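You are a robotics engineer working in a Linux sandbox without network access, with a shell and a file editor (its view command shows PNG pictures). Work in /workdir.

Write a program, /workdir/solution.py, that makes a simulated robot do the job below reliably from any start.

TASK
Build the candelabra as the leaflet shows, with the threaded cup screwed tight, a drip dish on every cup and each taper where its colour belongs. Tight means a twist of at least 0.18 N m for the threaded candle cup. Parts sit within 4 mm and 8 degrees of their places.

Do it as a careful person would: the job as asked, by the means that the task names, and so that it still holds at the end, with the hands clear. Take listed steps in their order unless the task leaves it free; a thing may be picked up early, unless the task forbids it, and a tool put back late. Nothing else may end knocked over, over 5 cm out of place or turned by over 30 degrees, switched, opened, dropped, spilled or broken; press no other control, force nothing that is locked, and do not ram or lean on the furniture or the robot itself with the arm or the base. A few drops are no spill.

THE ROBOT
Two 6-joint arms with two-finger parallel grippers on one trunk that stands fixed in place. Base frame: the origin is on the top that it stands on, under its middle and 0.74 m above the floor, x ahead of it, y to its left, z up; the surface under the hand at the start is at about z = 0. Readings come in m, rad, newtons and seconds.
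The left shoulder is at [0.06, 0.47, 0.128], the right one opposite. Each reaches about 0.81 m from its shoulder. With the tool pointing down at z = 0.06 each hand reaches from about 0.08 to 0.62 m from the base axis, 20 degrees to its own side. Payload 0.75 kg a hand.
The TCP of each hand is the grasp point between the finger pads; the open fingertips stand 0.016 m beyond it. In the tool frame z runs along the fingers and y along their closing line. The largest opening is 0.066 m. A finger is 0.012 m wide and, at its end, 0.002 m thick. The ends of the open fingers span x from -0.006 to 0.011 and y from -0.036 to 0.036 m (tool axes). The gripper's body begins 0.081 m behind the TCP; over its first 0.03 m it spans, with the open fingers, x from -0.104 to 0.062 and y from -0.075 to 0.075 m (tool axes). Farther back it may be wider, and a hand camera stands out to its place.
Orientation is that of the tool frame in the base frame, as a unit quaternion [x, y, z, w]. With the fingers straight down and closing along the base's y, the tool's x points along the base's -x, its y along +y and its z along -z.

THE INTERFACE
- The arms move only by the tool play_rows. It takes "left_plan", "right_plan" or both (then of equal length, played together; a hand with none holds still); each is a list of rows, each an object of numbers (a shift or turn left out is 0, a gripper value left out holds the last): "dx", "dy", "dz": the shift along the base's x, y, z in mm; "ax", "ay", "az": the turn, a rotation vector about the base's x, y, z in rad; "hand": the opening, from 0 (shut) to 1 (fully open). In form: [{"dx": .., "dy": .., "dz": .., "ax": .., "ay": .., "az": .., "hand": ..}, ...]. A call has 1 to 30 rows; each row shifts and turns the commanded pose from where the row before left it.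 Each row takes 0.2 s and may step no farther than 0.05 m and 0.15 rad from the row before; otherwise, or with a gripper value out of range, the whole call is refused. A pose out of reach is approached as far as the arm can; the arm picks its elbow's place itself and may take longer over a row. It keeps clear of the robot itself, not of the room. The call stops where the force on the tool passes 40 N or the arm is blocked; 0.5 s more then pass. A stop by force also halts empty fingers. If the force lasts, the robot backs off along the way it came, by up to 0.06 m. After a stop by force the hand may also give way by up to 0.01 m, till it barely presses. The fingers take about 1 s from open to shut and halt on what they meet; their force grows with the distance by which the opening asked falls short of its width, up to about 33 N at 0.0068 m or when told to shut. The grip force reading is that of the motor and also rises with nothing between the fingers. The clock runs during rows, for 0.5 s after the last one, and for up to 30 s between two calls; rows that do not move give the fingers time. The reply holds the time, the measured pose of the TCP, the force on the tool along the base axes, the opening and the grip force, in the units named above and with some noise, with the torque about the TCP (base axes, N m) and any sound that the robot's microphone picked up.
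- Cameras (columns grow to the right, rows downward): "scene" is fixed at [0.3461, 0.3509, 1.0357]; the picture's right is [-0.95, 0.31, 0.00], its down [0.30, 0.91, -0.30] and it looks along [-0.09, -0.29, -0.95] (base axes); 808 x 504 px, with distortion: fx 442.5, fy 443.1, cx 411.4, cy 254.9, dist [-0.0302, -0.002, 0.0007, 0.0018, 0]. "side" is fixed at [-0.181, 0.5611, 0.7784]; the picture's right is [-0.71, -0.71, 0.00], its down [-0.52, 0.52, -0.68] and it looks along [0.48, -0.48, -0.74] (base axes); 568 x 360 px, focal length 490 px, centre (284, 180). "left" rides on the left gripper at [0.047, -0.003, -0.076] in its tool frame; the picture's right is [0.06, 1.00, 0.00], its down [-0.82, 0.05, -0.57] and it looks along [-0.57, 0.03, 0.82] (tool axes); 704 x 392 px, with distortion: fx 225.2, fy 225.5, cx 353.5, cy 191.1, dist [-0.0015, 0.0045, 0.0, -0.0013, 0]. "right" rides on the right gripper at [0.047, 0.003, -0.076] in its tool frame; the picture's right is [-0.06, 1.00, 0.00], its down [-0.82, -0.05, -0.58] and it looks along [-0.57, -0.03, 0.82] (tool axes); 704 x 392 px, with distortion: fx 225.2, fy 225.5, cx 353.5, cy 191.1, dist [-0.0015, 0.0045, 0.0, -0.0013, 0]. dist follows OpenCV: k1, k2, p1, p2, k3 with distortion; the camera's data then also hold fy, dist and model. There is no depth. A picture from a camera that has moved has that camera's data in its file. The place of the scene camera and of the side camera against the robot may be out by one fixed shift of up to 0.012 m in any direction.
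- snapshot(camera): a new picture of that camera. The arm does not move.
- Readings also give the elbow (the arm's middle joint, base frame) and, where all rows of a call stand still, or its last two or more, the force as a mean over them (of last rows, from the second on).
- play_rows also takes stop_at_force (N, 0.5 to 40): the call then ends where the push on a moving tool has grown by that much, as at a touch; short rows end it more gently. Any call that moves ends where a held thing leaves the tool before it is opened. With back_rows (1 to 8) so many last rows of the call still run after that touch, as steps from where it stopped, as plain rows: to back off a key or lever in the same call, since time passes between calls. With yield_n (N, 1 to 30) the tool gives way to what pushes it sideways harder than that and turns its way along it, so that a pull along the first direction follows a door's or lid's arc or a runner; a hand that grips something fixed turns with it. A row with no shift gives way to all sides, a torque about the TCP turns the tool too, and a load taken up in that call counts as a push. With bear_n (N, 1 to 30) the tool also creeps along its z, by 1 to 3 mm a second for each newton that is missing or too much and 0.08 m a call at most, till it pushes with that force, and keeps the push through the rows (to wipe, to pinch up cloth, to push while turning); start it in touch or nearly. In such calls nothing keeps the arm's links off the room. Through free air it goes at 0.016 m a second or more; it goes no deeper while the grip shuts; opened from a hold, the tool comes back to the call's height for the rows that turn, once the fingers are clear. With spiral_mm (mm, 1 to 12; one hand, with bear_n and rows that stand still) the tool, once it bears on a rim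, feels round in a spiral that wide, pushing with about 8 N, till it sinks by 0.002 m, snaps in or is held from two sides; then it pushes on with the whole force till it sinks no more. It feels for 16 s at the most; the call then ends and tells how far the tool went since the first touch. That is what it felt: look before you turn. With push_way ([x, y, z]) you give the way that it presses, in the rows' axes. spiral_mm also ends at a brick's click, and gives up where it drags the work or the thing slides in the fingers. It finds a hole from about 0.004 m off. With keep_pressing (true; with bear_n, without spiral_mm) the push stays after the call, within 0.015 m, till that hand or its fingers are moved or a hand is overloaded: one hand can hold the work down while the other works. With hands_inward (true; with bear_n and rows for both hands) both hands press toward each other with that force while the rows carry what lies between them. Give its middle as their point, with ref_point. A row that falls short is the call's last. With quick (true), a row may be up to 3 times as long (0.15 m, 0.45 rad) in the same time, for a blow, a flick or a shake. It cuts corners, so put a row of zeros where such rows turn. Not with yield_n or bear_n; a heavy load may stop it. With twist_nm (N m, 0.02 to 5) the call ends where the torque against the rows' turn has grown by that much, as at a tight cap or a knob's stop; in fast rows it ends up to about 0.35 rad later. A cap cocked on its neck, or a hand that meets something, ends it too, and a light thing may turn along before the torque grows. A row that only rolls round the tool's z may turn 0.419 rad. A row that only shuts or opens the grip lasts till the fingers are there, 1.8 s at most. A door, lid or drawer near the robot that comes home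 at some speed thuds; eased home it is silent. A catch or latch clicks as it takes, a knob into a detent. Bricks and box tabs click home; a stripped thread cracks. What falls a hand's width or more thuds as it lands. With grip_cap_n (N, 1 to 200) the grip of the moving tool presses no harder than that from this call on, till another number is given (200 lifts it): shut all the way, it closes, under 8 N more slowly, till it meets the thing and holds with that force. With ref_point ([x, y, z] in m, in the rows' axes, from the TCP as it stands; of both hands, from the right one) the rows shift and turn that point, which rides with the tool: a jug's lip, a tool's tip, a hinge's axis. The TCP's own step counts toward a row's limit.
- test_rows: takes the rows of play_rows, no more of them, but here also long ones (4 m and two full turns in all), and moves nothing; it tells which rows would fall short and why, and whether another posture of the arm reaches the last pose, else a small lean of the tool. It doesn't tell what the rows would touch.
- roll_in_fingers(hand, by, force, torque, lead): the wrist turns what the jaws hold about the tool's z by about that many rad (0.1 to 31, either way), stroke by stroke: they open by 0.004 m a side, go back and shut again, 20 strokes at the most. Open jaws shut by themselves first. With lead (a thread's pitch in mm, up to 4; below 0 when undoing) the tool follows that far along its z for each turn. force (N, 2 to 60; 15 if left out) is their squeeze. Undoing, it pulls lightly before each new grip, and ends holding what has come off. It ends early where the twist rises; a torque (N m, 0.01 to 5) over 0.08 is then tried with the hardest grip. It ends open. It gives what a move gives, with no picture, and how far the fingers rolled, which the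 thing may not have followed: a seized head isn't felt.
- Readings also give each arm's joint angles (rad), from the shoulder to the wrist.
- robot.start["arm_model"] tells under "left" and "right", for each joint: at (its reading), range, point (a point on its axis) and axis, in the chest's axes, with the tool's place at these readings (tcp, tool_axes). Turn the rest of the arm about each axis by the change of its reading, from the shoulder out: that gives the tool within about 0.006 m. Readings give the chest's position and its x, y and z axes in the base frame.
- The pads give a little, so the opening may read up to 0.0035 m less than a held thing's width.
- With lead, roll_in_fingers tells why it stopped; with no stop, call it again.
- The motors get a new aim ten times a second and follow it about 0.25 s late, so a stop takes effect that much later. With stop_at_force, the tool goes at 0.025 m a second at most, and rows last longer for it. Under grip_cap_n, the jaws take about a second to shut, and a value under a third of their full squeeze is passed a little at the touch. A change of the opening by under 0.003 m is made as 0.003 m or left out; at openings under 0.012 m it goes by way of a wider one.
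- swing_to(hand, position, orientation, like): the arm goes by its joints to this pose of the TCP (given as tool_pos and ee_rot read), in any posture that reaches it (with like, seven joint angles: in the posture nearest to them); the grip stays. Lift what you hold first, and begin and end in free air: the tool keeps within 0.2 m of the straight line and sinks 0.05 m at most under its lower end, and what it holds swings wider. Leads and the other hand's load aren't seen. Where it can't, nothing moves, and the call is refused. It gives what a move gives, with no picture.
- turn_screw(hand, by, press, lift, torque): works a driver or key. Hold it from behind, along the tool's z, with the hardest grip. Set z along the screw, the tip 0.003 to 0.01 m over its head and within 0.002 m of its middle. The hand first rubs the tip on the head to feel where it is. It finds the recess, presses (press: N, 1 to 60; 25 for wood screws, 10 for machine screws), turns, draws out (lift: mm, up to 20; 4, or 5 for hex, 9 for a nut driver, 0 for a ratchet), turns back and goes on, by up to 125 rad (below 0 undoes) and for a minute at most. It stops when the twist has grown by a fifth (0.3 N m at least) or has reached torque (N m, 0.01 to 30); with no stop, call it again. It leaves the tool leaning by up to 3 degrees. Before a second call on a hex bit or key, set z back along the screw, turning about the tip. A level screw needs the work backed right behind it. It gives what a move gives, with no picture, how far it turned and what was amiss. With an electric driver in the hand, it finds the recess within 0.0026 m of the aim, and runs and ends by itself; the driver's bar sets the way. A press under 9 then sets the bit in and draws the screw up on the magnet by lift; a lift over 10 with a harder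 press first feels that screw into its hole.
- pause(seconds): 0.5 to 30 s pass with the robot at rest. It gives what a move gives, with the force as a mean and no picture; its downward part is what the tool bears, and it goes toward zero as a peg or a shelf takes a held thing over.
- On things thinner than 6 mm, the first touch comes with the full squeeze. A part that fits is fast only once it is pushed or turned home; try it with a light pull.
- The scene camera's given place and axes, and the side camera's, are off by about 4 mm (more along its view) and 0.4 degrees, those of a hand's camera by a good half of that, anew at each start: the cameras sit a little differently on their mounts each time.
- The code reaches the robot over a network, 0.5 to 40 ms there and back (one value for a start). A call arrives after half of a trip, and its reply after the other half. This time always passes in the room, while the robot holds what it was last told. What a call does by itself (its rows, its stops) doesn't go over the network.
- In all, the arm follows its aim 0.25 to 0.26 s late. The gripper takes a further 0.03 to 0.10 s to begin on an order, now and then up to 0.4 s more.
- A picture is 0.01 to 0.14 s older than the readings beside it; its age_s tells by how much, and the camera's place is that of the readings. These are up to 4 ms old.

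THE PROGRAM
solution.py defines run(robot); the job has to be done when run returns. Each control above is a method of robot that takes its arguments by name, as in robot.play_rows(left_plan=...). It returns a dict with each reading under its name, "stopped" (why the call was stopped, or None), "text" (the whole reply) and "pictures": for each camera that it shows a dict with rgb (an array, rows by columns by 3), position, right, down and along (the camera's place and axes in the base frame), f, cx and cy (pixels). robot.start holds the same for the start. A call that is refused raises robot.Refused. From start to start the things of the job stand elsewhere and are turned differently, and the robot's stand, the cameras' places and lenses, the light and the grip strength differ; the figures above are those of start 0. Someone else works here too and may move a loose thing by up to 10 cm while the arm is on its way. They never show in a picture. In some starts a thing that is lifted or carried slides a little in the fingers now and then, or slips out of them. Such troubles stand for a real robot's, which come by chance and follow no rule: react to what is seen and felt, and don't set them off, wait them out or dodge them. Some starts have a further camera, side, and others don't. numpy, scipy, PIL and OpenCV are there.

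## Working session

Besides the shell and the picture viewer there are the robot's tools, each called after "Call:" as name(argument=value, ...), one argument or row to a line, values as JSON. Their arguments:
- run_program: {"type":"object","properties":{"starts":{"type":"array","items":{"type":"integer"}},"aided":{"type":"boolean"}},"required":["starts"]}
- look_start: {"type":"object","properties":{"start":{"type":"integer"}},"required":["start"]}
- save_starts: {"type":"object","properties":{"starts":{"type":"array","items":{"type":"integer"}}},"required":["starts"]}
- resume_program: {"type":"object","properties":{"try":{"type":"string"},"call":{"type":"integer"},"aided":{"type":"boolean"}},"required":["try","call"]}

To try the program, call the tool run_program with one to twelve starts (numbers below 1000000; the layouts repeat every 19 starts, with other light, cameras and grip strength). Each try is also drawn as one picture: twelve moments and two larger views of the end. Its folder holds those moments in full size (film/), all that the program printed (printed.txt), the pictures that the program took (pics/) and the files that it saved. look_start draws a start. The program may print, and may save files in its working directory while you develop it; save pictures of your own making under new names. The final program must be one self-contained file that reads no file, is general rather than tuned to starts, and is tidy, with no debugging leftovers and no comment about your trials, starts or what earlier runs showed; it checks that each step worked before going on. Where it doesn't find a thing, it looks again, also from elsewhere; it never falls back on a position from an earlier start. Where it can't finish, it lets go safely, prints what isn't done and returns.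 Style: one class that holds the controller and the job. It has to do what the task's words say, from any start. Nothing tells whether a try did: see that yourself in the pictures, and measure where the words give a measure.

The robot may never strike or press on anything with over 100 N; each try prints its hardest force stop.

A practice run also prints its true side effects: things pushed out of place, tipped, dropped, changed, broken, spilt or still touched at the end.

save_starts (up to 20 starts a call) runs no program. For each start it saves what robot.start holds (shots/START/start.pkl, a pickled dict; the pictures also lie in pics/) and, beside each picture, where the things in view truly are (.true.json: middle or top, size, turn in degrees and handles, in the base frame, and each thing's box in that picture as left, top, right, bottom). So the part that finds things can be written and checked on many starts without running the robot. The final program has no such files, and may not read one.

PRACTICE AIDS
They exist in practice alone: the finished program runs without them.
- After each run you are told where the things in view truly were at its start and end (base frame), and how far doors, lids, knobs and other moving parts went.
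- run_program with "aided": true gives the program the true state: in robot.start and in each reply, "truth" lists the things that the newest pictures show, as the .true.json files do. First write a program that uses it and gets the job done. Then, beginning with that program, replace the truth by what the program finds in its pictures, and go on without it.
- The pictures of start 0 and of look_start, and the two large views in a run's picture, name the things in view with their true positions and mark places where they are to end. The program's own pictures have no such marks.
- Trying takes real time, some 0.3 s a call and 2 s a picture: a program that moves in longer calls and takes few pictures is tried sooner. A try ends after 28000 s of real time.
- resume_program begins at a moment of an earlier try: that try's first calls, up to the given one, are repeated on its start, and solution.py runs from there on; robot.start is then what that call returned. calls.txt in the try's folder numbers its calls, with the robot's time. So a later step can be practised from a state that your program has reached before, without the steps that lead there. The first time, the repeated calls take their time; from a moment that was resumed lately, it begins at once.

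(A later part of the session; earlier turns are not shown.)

```bash
cd /workdir; cat src/p6.py
```

```text
    def leaflet_steps(self):
        """What goes where, in the leaflet's order; `entry` is how far above its seat a part meets its holder."""
        def step(kind, holder, place, entry, play, colour=None):
            lift = entry + (34 if holder is self.post and kind != "cup" else 20)
            return Record(kind=kind, colour=colour, holder=holder, place=place, entry=entry * MM, lift=lift * MM,
                          play=play * MM, short={"cup": 8, "taper": 9}.get(kind, 4.5) * MM, part=None)

        long_arm, short_arm, cup = (self.named(kind)[0] for kind in ("long arm", "short arm", "cup"))
        steps = [step("long arm", self.post, np.eye(4), 68, 1.2),
                 step("bead", self.post, shift(0, 0, 18 * MM), 50, 1.0),
                 step("short arm", self.post, shift(0, 0, 42 * MM) @ turn(0, 0, np.pi / 2), 26, 1.2),
                 step("collar", self.post, shift(0, 0, 60 * MM), 8, 1.0),
                 step("cup", self.post, shift(0, 0, 70 * MM), 12, 0.6)]
        cups = [(long_arm, 110, "blue"), (long_arm, -110, "blue"), (short_arm, 80, "pink"), (short_arm, -80, "pink"),
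                (cup, 0, "cream")]
        steps += [step("dish", holder, shift(x * MM, 0, 20 * MM), 26, 0.65) for holder, x, _ in cups]
        steps += [step("taper", holder, shift(x * MM, 0, 24 * MM), 22, 0.45, colour) for holder, x, colour in cups]
        return steps

    def next_move(self, steps, layout, used):
        """Of the steps that the leaflet lets be next, the hardest one that can be done, and the best route for it."""
        def best_route(step, stops):
            seat = layout[id(step.holder)][1] @ step.place
            parts = [part for part in self.named(step.kind, step.colour) if id(part) in layout and id(part) not in used]
            routes = (self.route(part, seat, step.lift, layout, stops) for part in parts)
            return min(routes, key=self.cost_of, default=None)

        steps = [step for step in steps if step.kind == steps[0].kind][:1 if steps[0].kind == "dish" else None]
        for stops in range(3):
            moves = [(step, route) for step in steps for route in [best_route(step, stops)] if route]
            if moves:
                step, route = max(moves, key=lambda move: self.cost_of(move[1]))
                if stops < 2 and self.cost_of(route) > 8 + 6 * stops:
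                    route = min(route, best_route(step, stops + 1), key=self.cost_of)
                return step, route
        return steps[0], None

    def steps_left(self):
        return [step for step in self.steps if step.part is None]

    def built_ids(self):
        return {id(thing) for thing in self.things if self.is_built(thing)}

    def rehearse(self, layout, limit):
        """Goes through the steps that are left in the mind.

        Gives their cost, how many stay undone (one that is only just possible counts in part), and where the snags lie.
        """
        layout, used, plan = dict(layout), self.built_ids(), Record(undone=0, cost=0, snags=[])
        steps = [step for step in self.steps_left() if step.kind != "cup" or id(self.named("cup")[0]) not in used]
        while steps and plan.cost < limit:
            step, route = self.next_move(steps, layout, used)
            if route is None:
                plan.snags = [pose[:3, 3] for key, (kind, pose) in layout.items()
                              if kind == step.kind and key not in used]
                steps *= bool(plan.snags)  # a part that is missing is no matter of room
                break
            used.add(id(route[-1].part))
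            around = self.obstacles({key: entry for key, entry in layout.items() if key not in used})
            gaps, nearest = around.query(moved(route[-1].target, shape_of(step.kind).cloud), distance_upper_bound=0.1)
            if gaps.min() < 10 * MM:
                plan.snags = [around.data[nearest[gaps.argmin()]]]
                break
            if any(leg.risky for leg in route):
                plan.undone, plan.snags = plan.undone + 0.25, plan.snags + [route[0].source[:3, 3]]
            plan.cost += self.cost_of(route) + 30 * np.exp(-gaps.min() / (8 * MM))
            layout[id(route[-1].part)] = step.kind, route[-1].target
            steps = [other for other in steps if other is not step]
        plan.undone += len(steps)
        return plan

    def hard_to_screw(self, layout):
        """Tells whether the cup is still to be screwed in, at a place where the arms only just reach it."""
        step = self.steps[4]
        site = self.site("cup", layout[id(self.post)][1] @ step.place, grasps_of("cup", "screw"), step.lift, None)
        return step.part is None and site.bounds.min() > 1.6

    def prospect(self, layout):
        """The better rehearsal of the two ways in which the arms go on the square post."""
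        best = Record(undone=np.inf, cost=np.inf)
        for spin in [turn(0, 0, 0)] + [turn(0, 0, np.pi / 2)] * (self.steps[0].part is None):
            plan = self.rehearse({**layout, id(self.post): ("post", layout[id(self.post)][1] @ spin)},
                                 np.inf if best.undone else best.cost)
            self.note("prospect", layout[id(self.foot)][1][:2, 3], spin[1, 0], float(plan.undone), plan.cost)
            plan.spin = spin
            best = min(best, plan, key=lambda each: (each.undone, each.cost))
        if self.hard_to_screw(layout):
            best.undone, best.snags = best.undone + 0.5, []
        return best

    # Finding things.

    @staticmethod
    def lookout(hand, inward, radius, height):
        """A pose with the fingers down, `inward` degrees round from straight ahead of the shoulder."""
        way = -np.sign(hand.shoulder[1]) * inward * DEGREE
        return shift(*hand.shoulder[:2], height) @ turn(0, 0, way) @ shift(radius, 0, 0) @ pointing(0)

    def stand_aside(self, hand):
        aside = self.lookout(hand, -30, 0.19, 0.28)
        if np.linalg.norm((self.pose_of(hand) - aside)[:3, 3]) > 0.05:
            self.travel(hand, aside)

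    def take_turn(self, hand):
        """Clears the other hand out of the way."""
        self.stand_aside(self.other(hand))

    def viewpoints(self, hand, point, distance):
        """Poses from which the hand's camera sees a point well, with the fingertips `distance` short of it."""
        obstacles, options = self.obstacles(self.layout()), []
        for azimuth in range(0, 360, 20):
            for tilt in (10, 27, 45):
                attitude = turn(0, 0, azimuth * DEGREE) @ pointing(tilt * DEGREE)
                tool = shift(*point) @ attitude @ shift(0, 0, -FINGERTIP - distance)
                cost = strain(hand, self.postures_for(hand, tool)) + ((tilt - 27) / 25) ** 2
                if cost < np.inf and clearance(obstacles, placed(tool, hand_spheres(66)), 0.03) > 0.02:
                    options.append((cost, tool))
        return [tool for _, tool in sorted(options, key=lambda option: option[0])]

    def go_and_see(self, hand, tool):
        """Takes an empty hand to a viewpoint, with the fingers out of the camera's way."""
        self.take_turn(hand)
        self.travel(hand, tool)
        if hand.gap < 35 * MM:
            self.set_opening(hand, 60)

    def calibrate_camera(self, hand, view):
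        """Finds where a hand's camera sits from the fingertips that it shows."""
        tips = [self.new_body(finger.kind + "tip", hand, finger.local, colour="dark") for finger in hand.fingers]
        for _ in range(3):
            for tip in tips:
                self.confirm(view, tip, {None: screen(shape_of(tip.kind), np.eye(4))})

    def scan(self, camera, least=0.62):
        """Takes a picture, and searches it for what is missing."""
        view = self.view_of(camera)
        self.study(view)
        self.claim(view, least)
        return view

    def survey(self):
        """Looks the table over with all cameras."""
        for hand in self.hands:
            self.stand_aside(hand)
        for camera in self.fixed_cameras:
            self.scan(camera)
        for hand in self.hands:
            for inward in (20, 70):
                self.travel(hand, self.lookout(hand, inward, 0.22, 0.27))
                self.calibrate_camera(hand, self.scan(hand.camera))
            self.stand_aside(hand)

    def lacking(self):
        return [thing for thing in self.missing() if thing.kind not in SCENERY]

    def cameras_over(self, places):
        """Brings each free hand's camera over each of the places."""
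        for place in places:
            for hand in self.hands:
                height = max(place[2], self.top - 0.06 if self.foot.local is None else 0.04)
                for tool in self.viewpoints(hand, [*place[:2], height], 0.12)[:1] if self.part_in(hand) is None else ():
                    if self.tried(lambda: self.go_and_see(hand, tool)):
                        yield hand.camera

    def cameras_for_search(self):
        """Brings one camera after the other into place: near where a thing was last seen, then all over the table."""
        places = [thing.last_seen for thing in self.lacking() if thing.last_seen is not None]
        for hand in self.hands:
            if any(np.linalg.norm(self.pose_of(hand)[:2, 3] - place[:2]) < 0.15 for place in places):
                yield hand.camera
        if self.foot.local is not None:
            yield from self.cameras_over(places)
        for hand in self.hands:
            self.stand_aside(hand)
        yield from self.fixed_cameras
        yield from self.cameras_over(places + [(x, y, 0) for x in (0.2, 0.45) for y in (-0.3, 0, 0.3)])

    def search(self):
        """Looks for the parts that are missing till all are found, the second time round in any attitude."""
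        for least in (0.62, 0.52):
            for camera in self.cameras_for_search() if self.lacking() else ():
                self.scan(camera, least)
                if not self.lacking():
                    return
            for thing in self.lacking():
                thing.fallen = True

    def check_table(self):
        """Looks from above for parts that have been moved; after trouble, with the empty hands out of the view."""
        troubled, self.troubled = self.troubled, False
        for hand in self.hands:
            if troubled and self.part_in(hand) is None:
                self.stand_aside(hand)
        if self.drop_absent(self.view_of(self.fixed_cameras[0])):
            self.search()

    def find_post_turn(self):
        """Looks at the square post from close by with both hands to learn how it is turned."""
        for hand in self.hands:
            for tool in self.viewpoints(hand, moved(self.pose_of(self.post), [0, 0, 0.075]), 0.04)[:1]:
                self.go_and_see(hand, tool)
                view = self.look(hand, self.foot)
                if not self.post_turn_known():
                    self.fit_post_turn(view)
        if not self.post_turn_known():
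            raise RuntimeError("the post can't be seen")
        self.arranged = False

    def fit_post_turn(self, view):
        """Tries all turns of the post, judged by the long arm once that is on it."""
        witness = self.steps[0].part or self.post
        screens = [faces for key, faces in self.screens(view).items() if key not in (id(witness), id(self.post))]
        pose, jacobian = self.seen_from(view.camera, self.foot)
        prior = carry(POST_BASE * pose[:3, 2]) @ jacobian
        prior = prior @ self.covariance @ prior.T + both(pose) @ np.diag(spread(0.3, 0.3, 0, 5) ** 2) @ both(pose).T
        guesses = [pose @ shift(0, 0, POST_BASE) @ turn(0, 0, yaw * DEGREE) for yaw in range(0, 180, 9)]
        fits = [align(view, colour_map(view, "brass"), shape_of(witness.kind), guess, prior, screens)
                for guess in guesses]
        best = max(filter(None, fits), key=lambda fit: fit.support, default=None)
        if best:
            yaw = np.arctan2(*(inverse(pose) @ best.pose)[1::-1, 0])
            post = self.pose_of(self.foot) @ shift(0, 0, POST_BASE) @ turn(0, 0, yaw)
            self.attach(self.post, self.foot, post, spread(0, spin=5))
            self.confirm(view, witness)

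    # The job.

    def arrange(self):
        """Chooses how the arms go on the post, but first moves a part or the foot if the job would get stuck."""
        layout = self.layout()
        plan, remedy = self.prospect(layout), None
        suspects = self.parts_near(plan.snags)
        if not all(part.seen_closely for part in suspects):
            return self.examine([part for part in suspects if not part.seen_closely])
        shiftings = islice(self.shiftings(layout), 4 if plan.undone < 0.5 else None)
        for leg, outcome in chain(self.errands(layout, suspects), shiftings) if plan.undone else ():
            other = self.prospect(outcome)
            if other.undone < plan.undone:
                plan, remedy = other, leg
            if not plan.undone:
                break
        if remedy is None:
            self.post.local, self.arranged = self.post.local @ plan.spin, True
            return None
        self.note("remedy", remedy.part.kind, remedy.source[:3, 3], remedy.target[:3, 3], plan.undone)
        return self.drag_foot(remedy) if remedy.part is self.foot else self.carry_out(remedy)

    def parts_near(self, points):
        """The few parts on the table that lie nearest to any of the points."""
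        def distance(part):
            cloud = moved(self.pose_of(part), shape_of(part.kind).cloud)
            return min((np.linalg.norm(cloud - point, axis=1).min() for point in points), default=np.inf)

        parts = [part for part in self.loose() if part is not self.foot and distance(part) < 0.13]
        return sorted(parts, key=distance)[:3]

    def examine(self, parts):
        """Makes sure from close by that the parts are where they were seen from afar."""
        for part in parts:
            for camera in islice(self.cameras_over([self.pose_of(part)[:3, 3]]), 1):
                self.loosen(part, self.doubt_about(part, 3))
                self.look(camera.parent, part)
            part.seen_closely = True

    def errands(self, layout, parts):
        """Transfers that take one of the parts to a free spot well away from the foot, each with what comes of it."""
        spots = self.obstacles(layout, extra=moved(self.pose_of(self.foot), ring(0.14, 0.1, 24)))
        for part in parts:
            if part.kind != "taper" or self.pose_of(part)[2, 2] < 0.9:
                relay = self.relay(part, layout, spots)
                legs = filter(None, (relay.leg(0, place) for place in relay.places))
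                for leg in sorted(legs, key=lambda each: each.cost)[:2]:
                    yield leg, {**layout, id(part): (part.kind, leg.target)}

    def shiftings(self, layout):
        """Transfers that slide the foot to other places, the likeliest first, each with what comes of it."""
        foot, built = self.pose_of(self.foot), self.built_ids()
        around = self.obstacles({key: entry for key, entry in layout.items() if key not in built})
< truncated lines 280-366 >
...part.kind).cloud[::3])
        heights = np.linspace(HOVER, 20 * MM, 5)
        gaps = [obstacles.query(cloud + [0, 0, height], distance_upper_bound=0.02)[0].min() for height in heights]
        self.rise(hand, heights[np.minimum(gaps, 12 * MM).argmax()])
        self.look(hand, part)

    def let_go(self, hand):
        opening, hand.grasp = hand.grasp.opening - 4, None
        self.set_opening(hand, opening)

    def tool_for(self, hand, pose):
        """The tool's pose at which the held part has the given one."""
        return pose @ inverse(self.pose_of(self.part_in(hand))) @ self.pose_of(hand)

    def set_down(self, hand, target):
        """Sets the held part down on the table."""
        part, self.attempt = self.part_in(hand), target @ hand.grasp.pose
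        self.travel(hand, self.tool_for(hand, shift(0, 0, HOVER) @ target))
        self.loosen(part, self.doubt_about(part, 0.7))
        self.look_below(hand, part)
        self.glide(hand, self.tool_for(hand, shift(0, 0, 10 * MM) @ target))
        self.lower(hand, shift(*(self.pose_of(part) - target)[:2, 3], -2 * MM) @ target, HOVER)
        rest = shift(*(self.pose_of(part) - target)[:2, 3], 0) @ target
        self.let_go(hand)
        self.attach(part, None, rest, self.resting_spread(part, rest, 3, 3))
        part.fallen = True
        if 0.5 < rest[2, 2] < 0.98:
            self.lose(part)
        self.rise(hand, HOVER)
        if part.local is not None:
            self.look(hand, part)

    def get_rid_of(self, hand):
        """Takes what a hand was left holding to its seat by another way, or else to a free spot on the table."""
        part, step, obstacles = self.part_in(hand), self.part_in(hand).step, self.obstacles(self.layout())

        def target_for(pose, lift, most):
            way = self.site(part.kind, pose, [hand.grasp], lift, obstacles).best(int(hand is self.hands[1]), 0)
            return way.tool @ inverse(hand.grasp.pose) if way.cost < most else None

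        hand.grasp.pose[:3, :3] = (inverse(self.pose_of(part)) @ self.pose_of(hand))[:3, :3]
        self.take_turn(hand)
        if step and part.seatings < 2 and self.foot.local is not None and self.post_turn_known():
            target = target_for(self.pose_of(step.holder) @ step.place, step.lift, 9)
            if target is not None:
                return self.seat(hand, step, inverse(self.pose_of(step.holder)) @ target)
        for tilt in (0, *RESTS.get(part.kind, ())):
            for stand in self.stands(part.kind, tilt, obstacles):
                target = target_for(stand, HOVER, 12)
                if target is not None:
                    return self.set_down(hand, target)
        raise RuntimeError(f"there is no room to set the {part.kind} down")

    def seat(self, hand, step, place):
        """Brings the held part to its place on the step's holder and lets go of it there."""
        part, holder = self.part_in(hand), step.holder
        part.step, part.seatings = step, part.seatings + 1

        def seat(height, aside=(0, 0)):
            return shift(*aside, 0) @ self.pose_of(holder) @ shift(0, 0, height) @ place

        self.attempt = seat(0) @ hand.grasp.pose
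        self.travel(hand, self.tool_for(hand, seat(step.lift)))
        self.loosen(part, self.doubt_about(part, 0.7))
        self.loosen(self.foot, spread(1.5))
        self.look(hand, part, holder)
        self.glide(hand, self.tool_for(hand, seat(step.entry + 10 * MM)), step=4 * MM)
        sight = (self.pose_of(part) - self.pose_of(hand.camera))[:2, 3]
        along, across = np.array([sight, [-sight[1], sight[0]]]) / np.linalg.norm(sight)
        for attempt in range(10):  # a spiral that is drawn out along the line of sight, where the eye errs most
            aside = np.sqrt(attempt) * ((step.play + 0.6 * MM) * np.cos(2.4 * attempt) * along
                                        + 0.8 * step.play * np.sin(2.4 * attempt) * across)
            self.line_up(hand, step, lambda height: seat(step.entry + height, aside))
            left = self.lower(hand, seat(0), step.entry - 7 * MM)
            self.note("lowered", attempt, difference(seat(0), self.pose_of(part)))
            self.loosen(part, self.doubt_about(part, 0.4))
            self.loosen(self.foot, spread(0.5))
            self.look(hand, part, holder)
            self.note("looked", attempt, difference(seat(0), self.pose_of(part)))
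            if left < step.short:
                break
            self.play(hand, [shift(0, 0, z) @ hand.command for z in np.linspace(0, step.entry + 10 * MM - left, 6)[1:]])
            self.loosen(self.foot, spread(0.5))
        else:
            raise RuntimeError(f"the {part.kind} doesn't go into its place")
        if part.kind == "cup":
            self.attach(part, holder, seat(5.5 * MM), spread(0.3, 1, 0.5))
            self.set_opening(hand, 0, HARDEST_GRIP)
            return self.tighten(hand, step)
        self.let_go(hand)
        self.attach(part, holder, seat(0), spread(0.6, 0.6, 1.5, 2 * (part.kind in BRANCHES)))
        return self.leave(hand, step, part)

    def leave(self, hand, step, part):
        """Draws the hand away from a part that it has put in place."""
        self.loosen(self.foot, spread(1.5))
        self.loosen(self.post, spread(0, spin=1.5))
        step.part = part
        self.rise(hand, HOVER)
        self.verify(hand, step)
        self.note("left", difference(self.pose_of(step.holder) @ step.place, self.pose_of(part))[:3] * 1000)

    def verify(self, hand, step, from_here=True):
        """Makes sure by eye that a part sits in its place; if it doesn't, its step is to be done again."""
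        part = step.part
        for attempt in range(not from_here, 4):
            if attempt:
                tools = self.viewpoints(hand, moved(self.pose_of(part), shape_of(part.kind).middle), 0.07)
                if tools:
                    self.go_and_see(hand, tools[5 * (attempt - 1) % len(tools)])
                self.loosen(part, spread(0.6, 0.6, 1.5))
            fit = self.look(hand, part).fits.get(id(part))
            if fit is not None and fit.good:
                return
        step.part = None
        self.lose(part, fallen=True)
        raise RuntimeError(f"the {part.kind} doesn't sit in its place")

    def line_up(self, hand, step, over_entry):
        """Steers the held part by eye till it hangs just over the place where it meets its holder."""
        part = self.part_in(hand)

        def miss():
            return difference(over_entry(3.5 * MM), self.pose_of(part))

        def lined_up():
            return np.hypot(*miss()[:2]) < step.play and abs(miss()[2]) < 2 * MM

        for _ in range(10):
            self.look(hand, part, step.holder)
            error = miss()
            self.note("line", error)
            if np.hypot(*error[3:5]) > 10 * DEGREE:
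                raise RuntimeError(f"the {part.kind} has turned in the fingers")
            if np.hypot(*error[3:5]) > 2.5 * DEGREE or np.hypot(*error[:2]) > 5 * MM or (
                    abs(error[5]) > 2 * DEGREE and part.kind in BRANCHES):
                self.glide(hand, self.tool_for(hand, over_entry(10 * MM)), step=4 * MM)
            elif lined_up():
                return
            for _ in range(5):
                self.trim(hand, 0.7 * miss()[:3])
                self.note("   trim", miss())
                if lined_up():
                    break
        raise RuntimeError(f"the {part.kind} can't be lined up")

    def tighten(self, hand, step):
        """Screws the gripped cup down in quick strokes till it is snug, and then slowly till it is tight."""
        cup, snug, turned, slow_strokes = self.named("cup")[0], False, 0.0, 0
        for _ in range(20):
            start = hand.angles[5]
            if snug:
                self.roll(hand, 0.7, 0.025, twist_nm=max(TIGHT_TORQUE - 0.025 * slow_strokes, 0.22))
            else:
                self.roll(hand, min(2.3 - start, 3.8), 0.13, THREAD_LEAD, twist_nm=SNUG_TORQUE)
            if not self.holds(hand):
                hand.grasp = None  # fingers that opened beside the cup would push the candelabra over
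                raise RuntimeError("the cup slipped out of the fingers")
            turned, slow_strokes, stop = turned + hand.angles[5] - start, slow_strokes + snug, hand.stop
            tight, snug = snug and "torque" in stop, "torque" in stop
            height = (inverse(self.pose_of(step.holder) @ step.place) @ self.pose_of(cup))[2, 3]
            self.note("stroke", _, snug, tight, turned, height * 1000, hand.gap * 1000)
            if tight and height > 3 * MM and turned < 15:  # cocked on the thread
                tight = snug = False
                self.roll(hand, max(-2.7 - hand.angles[5], -3.8), 0.13, THREAD_LEAD)
            self.set_opening(hand, 42)
            if tight:
                hand.grasp = None
                return self.leave(hand, step, cup)
            if stop:
                self.fix_command(hand)
            self.regrip(hand, cup, min(hand.angles[5] - 0.2, 1.5) if snug else -1.7)
        self.let_go(hand)
        raise RuntimeError("the cup doesn't get tight")

    def regrip(self, hand, cup, roll):
        """Rolls the open fingers back to a reading of the last joint, and shuts them on the cup again."""
        def miss():
            offset = moved(self.pose_of(cup), grasp.pose[:3, 3]) - self.pose_of(hand)[:3, 3]
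            return offset - [0, 0, np.clip(offset[2], -1.5 * MM, 0)]  # a little too high does no harm

        grasp, hand.grasp = hand.grasp, None
        self.roll(hand, roll - hand.angles[5])
        self.loosen(cup, spread(0.1, 1))
        self.loosen(self.foot, spread(1))
        self.look(hand, cup)
        for _ in range(5):
            self.note("centre", miss() * 1000)
            if np.abs(miss()).max() < 1.7 * MM or np.abs(miss()).max() > 15 * MM:
                break
            self.play(hand, [shift(*np.clip(0.8 * miss(), -3 * MM, 3 * MM)) @ hand.command] * 2)
        if np.abs(miss()).max() > 3.5 * MM:
            raise RuntimeError("the fingers aren't round the cup")
        self.set_opening(hand, 0, HARDEST_GRIP)
        hand.grasp = grasp
        if not self.holds(hand):
            self.let_go(hand)
            raise RuntimeError("the fingers missed the cup")

    def resume_screwing(self, step):
        """Takes hold of the cup that stands on its thread, and tightens it."""
        cup = self.named("cup")[0]
        obstacles = self.obstacles(self.layout(), without=cup)
        site = self.site("cup", self.pose_of(cup), grasps_of("cup", "screw"), 20 * MM, obstacles)
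        leg = self.transfer(cup, site, site)
        if leg is None:
            raise RuntimeError("no hand reaches the cup")
        self.grip(leg, HARDEST_GRIP)
        cup.step = step
        self.tighten(leg.hand, step)

    def note(self, *values):
        pass

    def recover(self):
        """Gets the hands up after something went wrong, and high if it isn't known where the foot stands."""
        for hand in self.hands:
            if hand.grasp and self.part_in(hand) is None:
                self.let_go(hand)
            height = max(hand.free_height, (self.top + 0.04) * (self.foot.local is None)) - self.pose_of(hand)[2, 3]
            if height > 10 * MM:
                self.rise(hand, height)

    def advance(self):
        """Does a step, or the next thing on the way to it."""
        self.attempt = None
        self.recover()
        self.search()
        self.check_table()
        for hand in self.hands:
            if self.part_in(hand):
                return self.get_rid_of(hand)
        if self.foot.local is None:
            raise RuntimeError("the foot isn't found")
        if not self.post_turn_known():
            return self.find_post_turn()
        if self.steps_left() and not self.arranged:
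            return self.arrange()
        if not self.steps_left():
            return self.inspect()
        if self.steps_left()[0].kind == "cup" and self.is_built(self.named("cup")[0]):
            return self.resume_screwing(self.steps_left()[0])
        step, route = self.next_move(self.steps_left(), self.layout(), self.built_ids())
        if route is None:
            self.arranged, self.daring = False, min(self.daring + 1.5 * MM, 6 * MM)
            raise RuntimeError(f"no {step.kind} can be brought to its place")
        self.daring = 0.0
        self.note("leg", step.kind, route[0].hand.name, len(route), route[0].cost, np.degrees(np.arccos(-route[0].take[2, 2])))
        return self.carry_out(route[0], step)

    def tried(self, action):
        """Does something; tells whether it went well, and keeps away in future from a pose at which it didn't."""
        try:
            action()
            return True
        except Exception as trouble:  # whatever it is, the hands mustn't be left where they are
            print(f"Trouble: {trouble}.")
            self.note("TROUBLE", trouble)
            self.setbacks += [] if self.attempt is None else [self.attempt]
            self.troubled = True
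            return False

    def work(self):
        """Goes on till the job is done, or till many tries in a row have brought it no further."""
        tries, fewest = 0, len(self.steps_left())
        while not self.done and tries < 20:
            self.tried(self.advance)
            tries, fewest = (0, len(self.steps_left())) if len(self.steps_left()) < fewest else (tries + 1, fewest)

    def withdraw(self):
        self.recover()
        for hand in self.hands:
            self.stand_aside(hand)

    def inspect(self):
        """Checks with the hands clear that the tapers, which hold all else in, still stand in their cups."""
        self.withdraw()
        view = self.scan(self.fixed_cameras[0])
        for step in self.steps:
            fit = view.fits.get(id(step.part))
            if step.kind == "taper" and not (fit and fit.good):
                hand = min(self.hands, key=lambda each: np.linalg.norm(each.shoulder - self.pose_of(step.part)[:3, 3]))
                self.verify(hand, step, from_here=False)
        self.withdraw()
        self.done = True

    def give_up(self):
        """Sets down what the hands hold, takes them away and tells what isn't done."""
        for hand in self.hands * 3:
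            self.tried(self.recover)
            if self.part_in(hand):
                self.part_in(hand).step = None
                self.tried(lambda: self.get_rid_of(hand))
        self.tried(self.withdraw)
        left = [f"{step.colour or ''} {step.kind}".strip() for step in self.steps_left()]
        print("Not done: " + (", ".join(left) or "the last check") + ".")

    def build(self):
        self.tried(self.survey)
        self.work()
        if self.done:
            print("The candelabra is built.")
        else:
            self.give_up()


def run(robot):
    CandelabraBuilder(robot).build()
```

```bash
cd /workdir; sed -n 278,368p src/p6.py; cat build.sh m29.py src/dev.py
```

```text
        foot, built = self.pose_of(self.foot), self.built_ids()
        around = self.obstacles({key: entry for key, entry in layout.items() if key not in built})
        body = np.vstack([moved(pose, shape_of(kind).cloud[::5])
                          for key, (kind, pose) in layout.items() if key in built])
        offsets = [radius * way for radius in (0.04, 0.08, 0.13) for way in ring(1, 0, 12)]
        offsets.sort(key=lambda each: np.linalg.norm(each) + 0.6 * np.linalg.norm(foot[:2, 3] + each[:2] - BEST_STAND))
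        for offset in offsets:
            outcome = {key: (kind, shift(*offset) @ pose if key in built else pose)
                       for key, (kind, pose) in layout.items()}
            room = min(around.query(body + share * offset, distance_upper_bound=0.1)[0].min()
                       for share in (0.3, 0.6, 1))
            leg = room > 15 * MM and not self.hard_to_screw(outcome) and self.shifting(offset, layout, around)
            if leg:
                yield leg, outcome

    def shifting(self, offset, layout, around):
        """The best way to slide the foot by an offset without turning it."""
        foot, obstacles = self.pose_of(self.foot), self.obstacles(layout, without=self.foot)
        source = self.site("foot", foot, grasps_of("foot", "carry"), HOVER, obstacles)

        def best(side, index):
            take = source.best(side, index).tool
            tools = np.array([shift(*share * offset + [0, 0, z]) @ take for share, z in ((0.5, 0), (1, 0), (1, HOVER))])
            room = min(clearance(around, placed(tool, hand_spheres(66))) for tool in tools)
            cost = strain(self.hands[side], self.postures_for(self.hands[side], tools)).sum()
            return Record(cost=cost, tool=tools[1], room=room) if room > 8 * MM else NO_WAY

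        return self.transfer(self.foot, source, Record(bounds=0, best=best))

    def drag_foot(self, leg):
        """Slides the foot over the table, since it is too heavy to lift."""
        hand, offset = leg.hand, (leg.target - leg.source)[:3, 3]
        self.grip(leg, leg.grasp.force)
        start = self.pose_of(hand)
        goal = shift(*offset + [0, 0, 3 * MM]) @ start
        try:
            self.glide(hand, goal, step=5 * MM, touching=True)
            if not hand.stop:  # the soft joints leave the foot short of the goal
                lag = np.clip((goal - self.pose_of(hand))[:2, 3], -0.02, 0.02)
                self.glide(hand, shift(*lag, 0) @ goal, step=5 * MM, touching=True)
        finally:
            self.follow(hand, [hand.angles], touching=True)
            rest = shift(*(self.pose_of(hand) - start)[:2, 3], 0) @ leg.source
            self.let_go(hand)
            self.attach(self.foot, None, rest, spread(5, 0.2, 0.2))
            self.loosen(self.post, spread(0, spin=30))
        self.rise(hand, HOVER)
        self.look(hand, self.foot)

    def look_below(self, hand, part):
        """Looks at a part before the hand goes down to the table, and at whether all else there is still in place."""
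        if self.drop_absent(self.look(hand, part)):
            raise RuntimeError("something on the table has been moved")

    def carry_out(self, leg, step=None):
        """Takes a part to a spot on the table, or to its seat for a step."""
        place = inverse(self.pose_of(step.holder)) @ leg.target if leg.seating else None
        self.pick(leg)
        return self.seat(leg.hand, step, place) if leg.seating else self.set_down(leg.hand, leg.target)

    def grip(self, leg, force):
        """Steers the open fingers round a part and shuts them."""
        hand, part = leg.hand, leg.part
        self.attempt, held = leg.take, inverse(leg.take) @ leg.source
        part.step, part.seatings = None, 0
        self.take_turn(hand)
        self.travel(hand, shift(0, 0, HOVER) @ leg.take, leg.grasp.opening)
        self.loosen(part, self.doubt_about(part, 1))
        for height in (20 * MM, 0):
            self.look_below(hand, part)
            if np.linalg.norm((self.pose_of(part) - leg.source)[:3, 3]) > 12 * MM:
                raise RuntimeError(f"the {part.kind} has moved")
            self.reach(hand, shift(0, 0, height) @ self.pose_of(part) @ inverse(held), (3 if height else 1.8) * MM)
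        self.set_opening(hand, 0, force)
        hand.grasp = Record(**{**vars(leg.grasp), "pose": inverse(held)})
        self.note("grip", part.kind, hand.gap * 1000)
        if not self.holds(hand):
            self.let_go(hand)
            self.loosen(part, self.doubt_about(part, 5))
            raise RuntimeError(f"the fingers missed the {part.kind}")

    def pick(self, leg):
        """Takes a part and lifts it."""
        hand, part = leg.hand, leg.part
        self.grip(leg, leg.grasp.force)
        held = inverse(self.pose_of(hand)) @ self.pose_of(part)
        held[1, 3] -= moved(held @ hand.grasp.pose @ inverse(leg.grasp.pose), leg.grasp.point)[1]
        self.attach(part, hand, self.pose_of(hand) @ held, spread(1.2, 1.2, 1.5, 1.5) * [1, 0.3, 1, 1, 1.3, 1])
        obstacles, cloud = self.obstacles(self.layout()), moved(self.pose_of(part), shape_of(part.kind).cloud[::3])
        heights = np.linspace(HOVER, 20 * MM, 5)
        gaps = [obstacles.query(cloud + [0, 0, height], distance_upper_bound=0.02)[0].min() for height in heights]
#!/bin/bash
cd /workdir; if [ "$1" = final ]; then python mkfinal.py; else cat src/p?.py src/dev.py $1 > solution.py; fi; python -c "import ast;ast.parse(open('solution.py').read())"
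def guard(b):
    t=b.__class__.tried
    def tried(s,a):
        ok=t(s,a);s.ntrouble=getattr(s,'ntrouble',0)+(not ok)
        if s.ntrouble>=8 or TAP.n>1100 and not s.done: raise Abort('too much trouble')
        return ok
    b.__class__.tried=tried
def MAIN(b): guard(b);b.build()


# ---- development tail
import pickle, time, traceback, os
def fmt(v):
    if isinstance(v,np.ndarray) and v.shape==(6,): return '[%.1f %.1f %.1f | %.1f %.1f %.1f]'%(*(v[:3]*1000),*np.degrees(v[3:]))
    if isinstance(v,np.ndarray): return str(np.round(v,3).tolist())
    return '%.2f'%v if isinstance(v,float) else str(v)
class Abort(BaseException): pass
LOG=open('log.txt','w');RESUME=None
class Tap:
    def __init__(s,robot): s.r=robot;s.start=robot.start;s.n=0;s.t=0;s.Refused=robot.Refused;s.calls=[];s.last=None
    def __getattr__(s,name):
        def call(**kw):
            s.n+=1;r=getattr(s.r,name)(**kw);s.t=r.get('time_s',s.t);s.last=r
            s.calls.append((s.n,name,kw,{k:v for k,v in r.items() if k!='pictures'}))
            return r
        return call
def say(*v):
    LOG.write('%d %.0fs '%(TAP.n,TAP.t)+' '.join(map(fmt,v))+'\n');LOG.flush()
class Dev(CandelabraBuilder):
    def note(s,*v):
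        s.flush();say(*v)
        if v[0]=='TROUBLE' and not isinstance(v[1],RuntimeError): say(traceback.format_exc());print('EXC',traceback.format_exc()[-500:])
    def dump(s): return {k:x for k,x in s.__dict__.items() if k not in('robot','pending')}
    def view_of(s,camera):
        s.flush();v=super().view_of(camera);pic=dict(TAP.last['pictures'][camera.kind]);pic['rgb']=cv2.imencode('.png',pic['rgb'])[1]
        pickle.dump((s.dump(),camera,pic,TAP.last.get('truth')),open('look%03d.pkl'%TAP.n,'wb'));s.pending=(TAP.n,v,TAP.last.get('truth'));return v
    def flush(s):
        if not getattr(s,'pending',None): return
        n,v,T=s.pending;s.pending=None
        LOG.write('   look %d %s: '%(n,v.camera.kind)+' '.join('%s%s%.0f'%(t.kind[:3],'+' if v.fits[id(t)].good else '!',v.fits[id(t)].agreement*100) for t in s.things if v.fits.get(id(t)))+(' MISSING '+','.join(t.kind for t in s.missing()) if s.missing() else '')+'\n')
    def play(s,*a,**k): s.flush();return super().play(*a,**k)
    def advance(s):
        pickle.dump(s.dump(),open('chk%03d.pkl'%TAP.n,'wb'));say('CHK');return super().advance()
def run(robot):
    global TAP
    TAP=Tap(robot);t0=time.time();c0=time.process_time()
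    try:
        if RESUME:
            b=Dev.__new__(Dev);d=pickle.load(open(RESUME[0],'rb'));b.__dict__.update(d[0] if isinstance(d,tuple) else d);b.robot=TAP;TAP.n=RESUME[1];b.survey=lambda:None
            del b.survey;AGAIN(b)
        else: b=Dev(TAP);MAIN(b)
        b.flush()
    except (Exception,Abort): say(traceback.format_exc());print(traceback.format_exc()[-600:])
    pickle.dump(TAP.calls,open('calls.pkl','wb'));pickle.dump(b.dump(),open('end.pkl','wb'))
    say('real %.0f cpu %.0f'%(time.time()-t0,time.process_time()-c0))
def MAIN(b): b.build()
def AGAIN(b): b.work()
```

```bash
cd /workdir; cat src/p4.py
```

```text
class CandelabraBuilder:
    """Controls the robot and builds the candelabra."""

    def __init__(self, robot):
        self.robot = robot
        self.state, self.covariance = np.zeros(0), np.zeros((0, 0))
        self.hands = [self.new_hand(name) for name in ("left", "right")]
        self.fixed_cameras = [self.new_body(name, local=camera_pose(picture), spreads=spread(8, 8, 0.5, 0.5))
                              for name, picture in robot.start["pictures"].items() if name in ("scene", "side")]
        self.things = [self.new_body(kind, colour=colour) for kind, colour in THINGS]
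        self.fixtures = [self.new_body("trunk", local=np.eye(4)),
                         *(self.new_body("plinth", local=shift(*hand.shoulder[:2], 0)) for hand in self.hands)]
        self.foot = self.named("foot")[0]
        self.post = self.new_body("post", self.foot, shift(0, 0, POST_BASE), spread(0, spin=30), "brass")
        self.things.append(self.post)
        self.steps = self.leaflet_steps()
        self.mirages, self.setbacks, self.attempt = [], [], None
        self.arranged = self.troubled = self.done = False
        self.daring = 0.0  # how much of the margin round the gripper's body is given up since there is no other way
        self.top = 0.17  # the height that the hands keep while it isn't known where the candelabra stands

    # What is known: the poses of hands, cameras and things, in one filter.

    def new_states(self, spreads):
        index = slice(len(self.state), len(self.state) + len(spreads))
        self.state = np.pad(self.state, (0, len(spreads)))
        self.covariance = np.pad(self.covariance, (0, len(spreads)))
        self.covariance[index, index] = np.diag(spreads ** 2)
        return index

    def new_body(self, kind, parent=None, local=None, spreads=np.zeros(6), colour=None):
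        """A camera or thing at a pose in its parent's frame; without a pose it is yet to be found."""
        return Record(index=self.new_states(spreads), kind=kind, parent=parent, local=local, colour=colour,
                      last_seen=None, fallen=False, seen_closely=False, step=None, seatings=0)

    def new_hand(self, name):
        start = self.robot.start
        shoulder = np.add(start["chest position"], start["arm_model"][name]["point"][1])
        hand = Record(index=self.new_states(ARM_SPREAD), kind="hand", name=name, parent=None, shoulder=shoulder,
                      senses=np.array([-1, 1, 1, -1, 1, -1]) if name == "left" else np.ones(6), angles=None,
                      backlash=np.zeros(6), headings=np.zeros(6), bias=np.zeros(6), stop="", grasp=None,
                      free_height=0.0)
        self.state[hand.index][BACKLASH] = 0.002
        hand.fingers = [self.new_body(kind, hand) for kind in ("first finger", "second finger")]
        self.read(hand, start)
        hand.command = hand.reading
        mount = inverse(arm_chain(shoulder, hand.angles)[0]) @ camera_pose(start["pictures"][name])
        hand.camera = self.new_body(name, hand, mount, spread(4, 4, 0.2, 0.2))
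        return hand

    def named(self, kind, colour=None):
        return [thing for thing in self.things if thing.kind == kind and colour in (None, thing.colour)]

    @staticmethod
    def lineage(body):
        """The body and all that it rests on."""
        bodies = [body]
        while bodies[-1].parent is not None:
            bodies.append(bodies[-1].parent)
        return bodies

    def is_built(self, thing):
        return any(body is self.foot for body in self.lineage(thing))

    def known(self):
        return [thing for thing in self.things
                if all(body.kind == "hand" or body.local is not None for body in self.lineage(thing))]

    @staticmethod
    def joint_errors(hand, angles):
        """The matrix that gives the errors of the joints from the first states of an arm."""
        sag = np.eye(6)[:, 1:5] * gravity_load(*arm_chain(hand.shoulder, angles))
        return np.hstack([np.eye(6), sag, -np.diag(hand.backlash), np.eye(6)])

    def true_chain(self, hand):
        errors = self.state[hand.index]
        angles = hand.angles + hand.joint_errors @ errors[:BASE.start]
        tool, points, axes = arm_chain(hand.shoulder + errors[BASE], angles)
        return tool @ shift(*errors[TOOL]), points, axes

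    def pose_of(self, body):
        if body is None:
            return np.eye(4)
        if body.kind == "hand":
            return self.true_chain(body)[0]
        return self.pose_of(body.parent) @ nudged(body.local, self.state[body.index])

    def jacobian_of(self, body):
        """How a body's pose changes with the state."""
        jacobian = np.zeros((6, len(self.state)))
        if body.kind == "hand":
            tool, points, axes = self.true_chain(body)
            jacobian[:, body.index] = np.hstack([arm_jacobian(tool, points, axes) @ body.joint_errors,
                                                 np.eye(6)[:, :3], both(tool)[:, :3]])
            return jacobian
        parent = self.pose_of(body.parent)
        if body.parent is not None:
            jacobian = carry((self.pose_of(body) - parent)[:3, 3]) @ self.jacobian_of(body.parent)
        jacobian[:, body.index] += both(parent)
        return jacobian

    def seen_from(self, camera, body):
        """A body's pose in the frame of a camera, and how that changes with the state."""
        eye, pose = self.pose_of(camera), self.pose_of(body)
        jacobian = self.jacobian_of(body) - carry((pose - eye)[:3, 3]) @ self.jacobian_of(camera)
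        return inverse(eye) @ pose, both(eye).T @ jacobian

    def attach(self, body, parent, pose, spreads):
        """Starts the estimate of a body anew, at a pose in the base frame."""
        body.parent, body.local = parent, inverse(self.pose_of(parent)) @ pose
        self.state[body.index] = self.covariance[body.index] = self.covariance[:, body.index] = 0
        self.loosen(body, spreads)

    def loosen(self, body, spreads):
        """Adds doubt about a body's pose; one that is held turns about the fingers."""
        root = np.diag(spreads)
        if body.parent is not None and body.parent.kind == "hand":
            root = carry(body.local[:3, 3]) @ root
        self.covariance[body.index, body.index] += root @ root.T

    def absorb(self, camera, body, fit):
        """Corrects the state by a fitted pose, trusting it no further than the shape's model goes."""
        sight = fit.pose[:3, 3]
        floor = np.diag(spread(0.15, 0.15, 0.25, 0.25) ** 2) * (400 if body.kind in SCENERY else 1)
        floor[:3, :3] += 0.008 ** 2 * np.outer(sight, sight) + 0.0005 ** 2 * (sight @ sight) * np.eye(3)
        soften = np.linalg.inv(np.eye(6) + fit.weight @ floor)
        weight, pull, before = soften @ fit.weight, soften @ fit.pull, self.state
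        for _ in range(3):
            pose, jacobian = self.seen_from(camera, body)
            shared = self.covariance @ jacobian.T
            gain = shared @ np.linalg.inv(np.eye(6) + weight @ jacobian @ shared)
            gap = difference(fit.pose, pose) + jacobian @ (self.state - before)
            self.state = before + gain @ (pull + weight @ gap)
        self.covariance = self.covariance - gain @ weight @ shared.T
        self.covariance = (self.covariance + self.covariance.T) / 2
        if body.kind == "taper" and body.parent is None and self.pose_of(body)[2, 2] < 0.9:
            self.ground(body)

    def ground(self, thing):
        """Corrects the state by the knowledge that a thing touches the table."""
        pose = self.pose_of(thing)
        lowest = min(moved(pose, shape_of(thing.kind).vertices), key=lambda point: point[2])
        slope = (carry(lowest - pose[:3, 3]) @ self.jacobian_of(thing))[2]
        shared = self.covariance @ slope
        gain = shared / (slope @ shared + (1.5 * MM) ** 2)
        self.state, self.covariance = self.state - gain * lowest[2], self.covariance - np.outer(gain, shared)

    # Looking.

    def view_of(self, camera):
        view = make_view(self.robot.snapshot(camera=camera.kind)["pictures"][camera.kind])
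        view.camera, view.fits = camera, {}
        return view

    def screens(self, view):
        """What may hide something else from the view, by the id of each body."""
        to_camera = inverse(self.pose_of(view.camera))
        bodies = self.known() + self.fixtures + (view.camera.parent.fingers if view.camera.parent else [])
        return {id(body): screen(shape_of(body.kind), to_camera @ self.pose_of(body)) for body in bodies}

    def confirm(self, view, body, screens=None, least=0.55):
        """Fits a known body to the view and, if enough of its outline is there, learns from it."""
        others = [faces for key, faces in (screens or self.screens(view)).items() if key != id(body)]
        pose, jacobian = self.seen_from(view.camera, body)
        prior = jacobian @ self.covariance @ jacobian.T
        edge_on = body.kind == "dish" and abs(pose[:3, 2] @ pose[:3, 3]) < np.sin(EDGE_ON) * np.linalg.norm(pose[:3, 3])
        fit = None if edge_on else align(view, colour_map(view, body.colour), shape_of(body.kind), pose, prior, others)
        view.fits[id(body)] = fit
        if fit is not None:
            fit.good = fit.agreement > least and fit.table < 0.35 and fit.colour > 0.15
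            if fit.good:
                self.absorb(view.camera, body, fit)
                body.seen_closely |= np.linalg.norm(pose[:3, 3]) < 0.22
        return fit is not None and fit.good

    def study(self, view, first=()):
        """Confirms the known things in a view, those given and the largest first."""
        to_camera = inverse(self.pose_of(view.camera))

        def apparent_size(thing):
            shape = shape_of(thing.kind)
            points = moved(to_camera @ self.pose_of(thing), shape.cloud[::10])
            return in_picture(view, points).mean() * min(shape.radius, 0.07) / np.linalg.norm(points.mean(axis=0))

        sizes = {id(thing): apparent_size(thing) for thing in self.known()}
        things = [thing for thing in self.known() if sizes[id(thing)] * view.focal[0] > 12
                  and (thing is not self.post or self.post_turn_known())]
        things.sort(key=lambda thing: (thing.kind in SCENERY, id(thing) not in map(id, first), -sizes[id(thing)]))
        for _ in range(2):
            screens = self.screens(view)
            things = [thing for thing in things if not self.confirm(view, thing, screens)]
        for thing in self.loose():
            lying = abs(self.pose_of(thing)[2, 2]) < 0.5
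            if thing.kind in ("cup", "taper") and lying or thing.kind == "dish" and thing.fallen:
                self.check_ends(view, thing)

    def check_ends(self, view, thing):
        """Turns the estimate of a thing end for end if the view clearly speaks for that."""
        fit, shape = view.fits.get(id(thing)), shape_of(thing.kind)
        if fit is None or fit.size < 40 or thing.kind == "dish" and np.linalg.norm(fit.pose[:3, 3]) > 0.23:
            return
        eye, flip = self.pose_of(view.camera), shift(*shape.middle) @ turn(np.pi, 0, 0) @ shift(*-shape.middle)
        spreads = self.resting_spread(thing, self.pose_of(thing), 3, 4)
        others = [faces for key, faces in self.screens(view).items() if key != id(thing)]
        rival = align(view, colour_map(view, thing.colour), shape, fit.pose @ flip,
                      both(eye).T @ np.diag(spreads ** 2) @ both(eye), others)
        if rival is None or rival.agreement < 0.4:
            return
        if rival.agreement > fit.agreement + 0.15 if thing.kind == "dish" else rival.support > fit.support + 0.08:
            self.attach(thing, None, eye @ rival.pose, spreads)
            self.confirm(view, thing)

    def post_turn_known(self):
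        return self.covariance[self.post.index, self.post.index][5, 5] < (10 * DEGREE) ** 2

    def fits_for(self, view, thing):
        """What a view says about a thing and about all that is built on the same foot."""
        built = self.is_built(thing)
        return list(filter(None, (view.fits.get(id(other)) for other in self.known()
                                  if other is thing or built and self.is_built(other))))

    def shows(self, view, thing):
        return sum(fit.size * (fit.good - 0.3) for fit in self.fits_for(view, thing)) > 0

    def look(self, hand, *wanted):
        """Takes a picture with a hand's camera, which has to show the wanted things about where they should be."""
        view = self.view_of(hand.camera)
        roots = [self.foot if self.is_built(thing) else thing for thing in wanted]
        self.study(view, roots)
        for thing, root in zip(wanted, roots):
            if not self.fits_for(view, thing):
                if thing.parent is hand:
                    continue
                raise RuntimeError(f"the {thing.kind} is out of sight")
            before = self.state.copy(), self.covariance.copy()
            for doubt in (3, 9):
                if not self.shows(view, thing):
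                    self.loosen(root, self.doubt_about(root, doubt))
                    self.study(view, [root])
            if not self.shows(view, thing) and root.seen_closely and root is not self.foot:
                self.state, self.covariance = before
                self.confirm(view, thing, least=0.35)  # glare may blot out much of an outline
            if not self.shows(view, thing) and root.parent is None:
                self.lose(root)
                raise RuntimeError(f"the {root.kind} isn't where it was")
        return view

    def loose(self):
        """The parts that are known to be on the table."""
        return [thing for thing in self.known() if thing.parent is None and thing.kind not in SCENERY]

    def drop_absent(self, view):
        """Gives up each loose part in whose place the view shows the bare table; tells whether there was any."""
        screens, count = self.screens(view), len(self.missing())
        for thing in self.loose():
            if id(thing) not in view.fits:
                self.confirm(view, thing, screens, least=np.inf)
            fit = view.fits[id(thing)]
            if fit is not None and fit.table > fit.colour + 0.35 and fit.agreement < 0.35 and fit.size > 15:
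                self.loosen(thing, self.doubt_about(thing, 5))
                if not self.confirm(view, thing, screens):
                    self.lose(thing)
        return len(self.missing()) > count

    def doubt_about(self, thing, size):
        """How a thing may have moved unseen, by about `size` mm."""
        if thing.parent is not None and thing.parent.kind == "hand":
            return size * np.array([MM, 0.1 * MM, MM, 0.5 * DEGREE, 2 * DEGREE, 0.5 * DEGREE])
        return self.resting_spread(thing, self.pose_of(thing), size, size / 2) * np.r_[1, 1, [size / 9] * 3, 1]

    def missing(self):
        return [thing for thing in self.things if thing.local is None]

    def lose(self, thing, fallen=False):
        """Gives up the estimate of a thing's pose; if it was only ever seen from afar, that was a mirage."""
        thing.last_seen = self.pose_of(thing)[:3, 3]
        thing.fallen |= fallen or thing.kind == "cup"  # the lying cup rocks over at the least push
        if not thing.seen_closely:
            self.mirages.append((thing.kind, thing.last_seen))
        if thing is self.foot:
            self.top = max(self.top, *(moved(self.pose_of(other), shape_of(other.kind).vertices)[:, 2].max()
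                                       for other in self.known() if self.is_built(other)))
            self.loosen(self.post, spread(0, spin=30))
        thing.parent, thing.local, thing.seen_closely, self.arranged = None, None, False, False

    def claim(self, view, least):
        """Searches a view for all things that are missing; a camera far away isn't believed twice about a place."""
        for thing in self.missing():
            if self.claim_seated(view, thing):
                continue
            for score, fit, pose in self.detect(view, thing):
                mirage = any(kind == thing.kind and np.linalg.norm(place - pose[:3, 3]) < 0.02
                             for kind, place in self.mirages)
                if score > least and fit.agreement > 0.3 and not (mirage and fit.pose[2, 3] > 0.3):
                    self.attach(thing, None, pose, self.resting_spread(thing, pose, 60, 15))
                    self.absorb(view.camera, thing, fit)
                    break

    def claim_seated(self, view, thing):
        """Tells whether a view shows a missing part in the place to which it was last brought."""
        step = thing.step
        if step is None or step.part is not None or self.foot.local is None or view.camera.parent is None:
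            return False
        seat = self.pose_of(step.holder) @ step.place
        self.attach(thing, step.holder, seat, spread(0.7, 3 if thing.kind == "cup" else 0.7, 1.5, 2))
        if np.linalg.norm((seat - self.pose_of(view.camera))[:3, 3]) < 0.25 and self.confirm(view, thing, least=0.65):
            step.part = None if thing.kind == "cup" else thing
            return True
        thing.parent = thing.local = None
        return False

    def detect(self, view, thing):
        """Searches the whole table in the view for things of one kind; gives the poses, best first."""
        eye, shape = self.pose_of(view.camera), shape_of(thing.kind)
        screens, rack, found = self.screens(view), self.named("rack")[0], []
        for rests in rests_of(thing.kind, thing.fallen):
            in_rack = thing.kind == "taper" and rests[0][2, 2] > 0.9
            colours = colour_map(view, thing.colour) * over_table(view, eye)
            colours *= uncovered(view, [faces for key, faces in screens.items() if not (in_rack and key == id(rack))])
            count = 1 if thing.kind == "leaflet" else 10
            for cover, pose in likely_poses(view, inverse(eye), colours, thing.kind, rests, count):
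                prior = both(eye).T @ np.diag(self.resting_spread(thing, pose, 4, 3) ** 2) @ both(eye)
                fit = align(view, colours, shape, inverse(eye) @ pose, prior, list(screens.values()))
                if fit is not None:
                    found.append((cover if thing.kind == "leaflet" else fit.score, fit, eye @ fit.pose))
        return sorted(found, key=lambda entry: -entry[0] - 0.5 * entry[1].agreement)

    @staticmethod
    def resting_spread(thing, pose, across, spin):
        """How well a thing on the table is known; round things that stand upright have no spin."""
        if thing.kind == "taper":  # one that has fallen may lean on the rack
            return spread(across, 1, 1.5) if pose[2, 2] > 0.9 else spread(across, 8, 10, spin)
        if pose[2, 2] < 0.9:
            return spread(across, 1.5, 4, spin)
        return spread(across, 0.2, 0.2, spin * (thing.kind in (*BRANCHES, *SCENERY)))

    def read(self, hand, reply):
        """Takes in a hand's readings."""
        hand.reading = shift(*reply[hand.name + "_tool_pos"])
        hand.reading[:3, :3] = Rotation.from_quat(reply[hand.name + "_ee_rot"]).as_matrix()
        hand.joints = np.array(reply[hand.name + "_joint angles"], float)
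        angles = hand.joints[JOINT_READINGS] * hand.senses
        tool, points, axes = arm_chain(hand.shoulder, angles)
        weights = np.array([12, 12, 12, 1.4, 1.4, 1.4])
        jacobian = arm_jacobian(tool, points, axes) * weights[:, None]
        gap = weights * difference(hand.reading, tool)
        angles += np.linalg.solve(jacobian.T @ jacobian + np.eye(6), jacobian.T @ gap)
        if hand.angles is not None:
            step = angles - hand.angles
            hand.backlash = np.clip(hand.backlash + step / 0.005, -1, 1)
            wander = np.arange(hand.index.start, hand.index.stop)[WANDER]
            kept = np.exp(-np.linalg.norm(step) / 0.5 - np.minimum(np.abs(step), 0.005) * 6)
            self.state[wander] *= kept
            self.covariance[wander] *= kept[:, None]
            self.covariance[:, wander] *= kept
            self.covariance[wander, wander] += (1 - kept ** 2) * ARM_SPREAD[WANDER] ** 2
        hand.angles, hand.joint_errors = angles, self.joint_errors(hand, angles)
        hand.gap = reply[hand.name + "_finger_gap"]
        for finger, side in zip(hand.fingers, (1, -1)):
            finger.local = shift(0, side * hand.gap / 2, 0)
```

```bash
cd /workdir; ./build.sh m29.py; tail -5 solution.py; cat runs/038_start102/printed.txt; cat runs/038_start108/printed.txt; ls runs/038_start102 runs/038_start102/film; ls runs/038_start102/pics | wc -l
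```

```text
        ok=t(s,a);s.ntrouble=getattr(s,'ntrouble',0)+(not ok)
        if s.ntrouble>=8 or TAP.n>1100 and not s.done: raise Abort('too much trouble')
        return ok
    b.__class__.tried=tried
def MAIN(b): guard(b);b.build()
Trouble: the dish doesn't go into its place.
Trouble: the foot isn't where it was.
The candelabra is built.
Trouble: no taper can be brought to its place.
Trouble: no taper can be brought to its place.
Trouble: no taper can be brought to its place.
Trouble: no taper can be brought to its place.
Trouble: no taper can be brought to its place.
Trouble: no taper can be brought to its place.
Trouble: no taper can be brought to its place.
Trouble: no taper can be brought to its place.
Trouble: no taper can be brought to its place.
Trouble: no taper can be brought to its place.
Not done: cream taper.
runs/038_start102:
calls.txt
film
film.png
pics
printed.txt
solution.py

runs/038_start102/film:
00_0s.png
01_47s.png
02_115s.png
03_205s.png
04_329s.png
05_477s.png
06_709s.png
07_866s.png
08_958s.png
09_1142s.png
10_1328s.png
11_1419s.png
502
```

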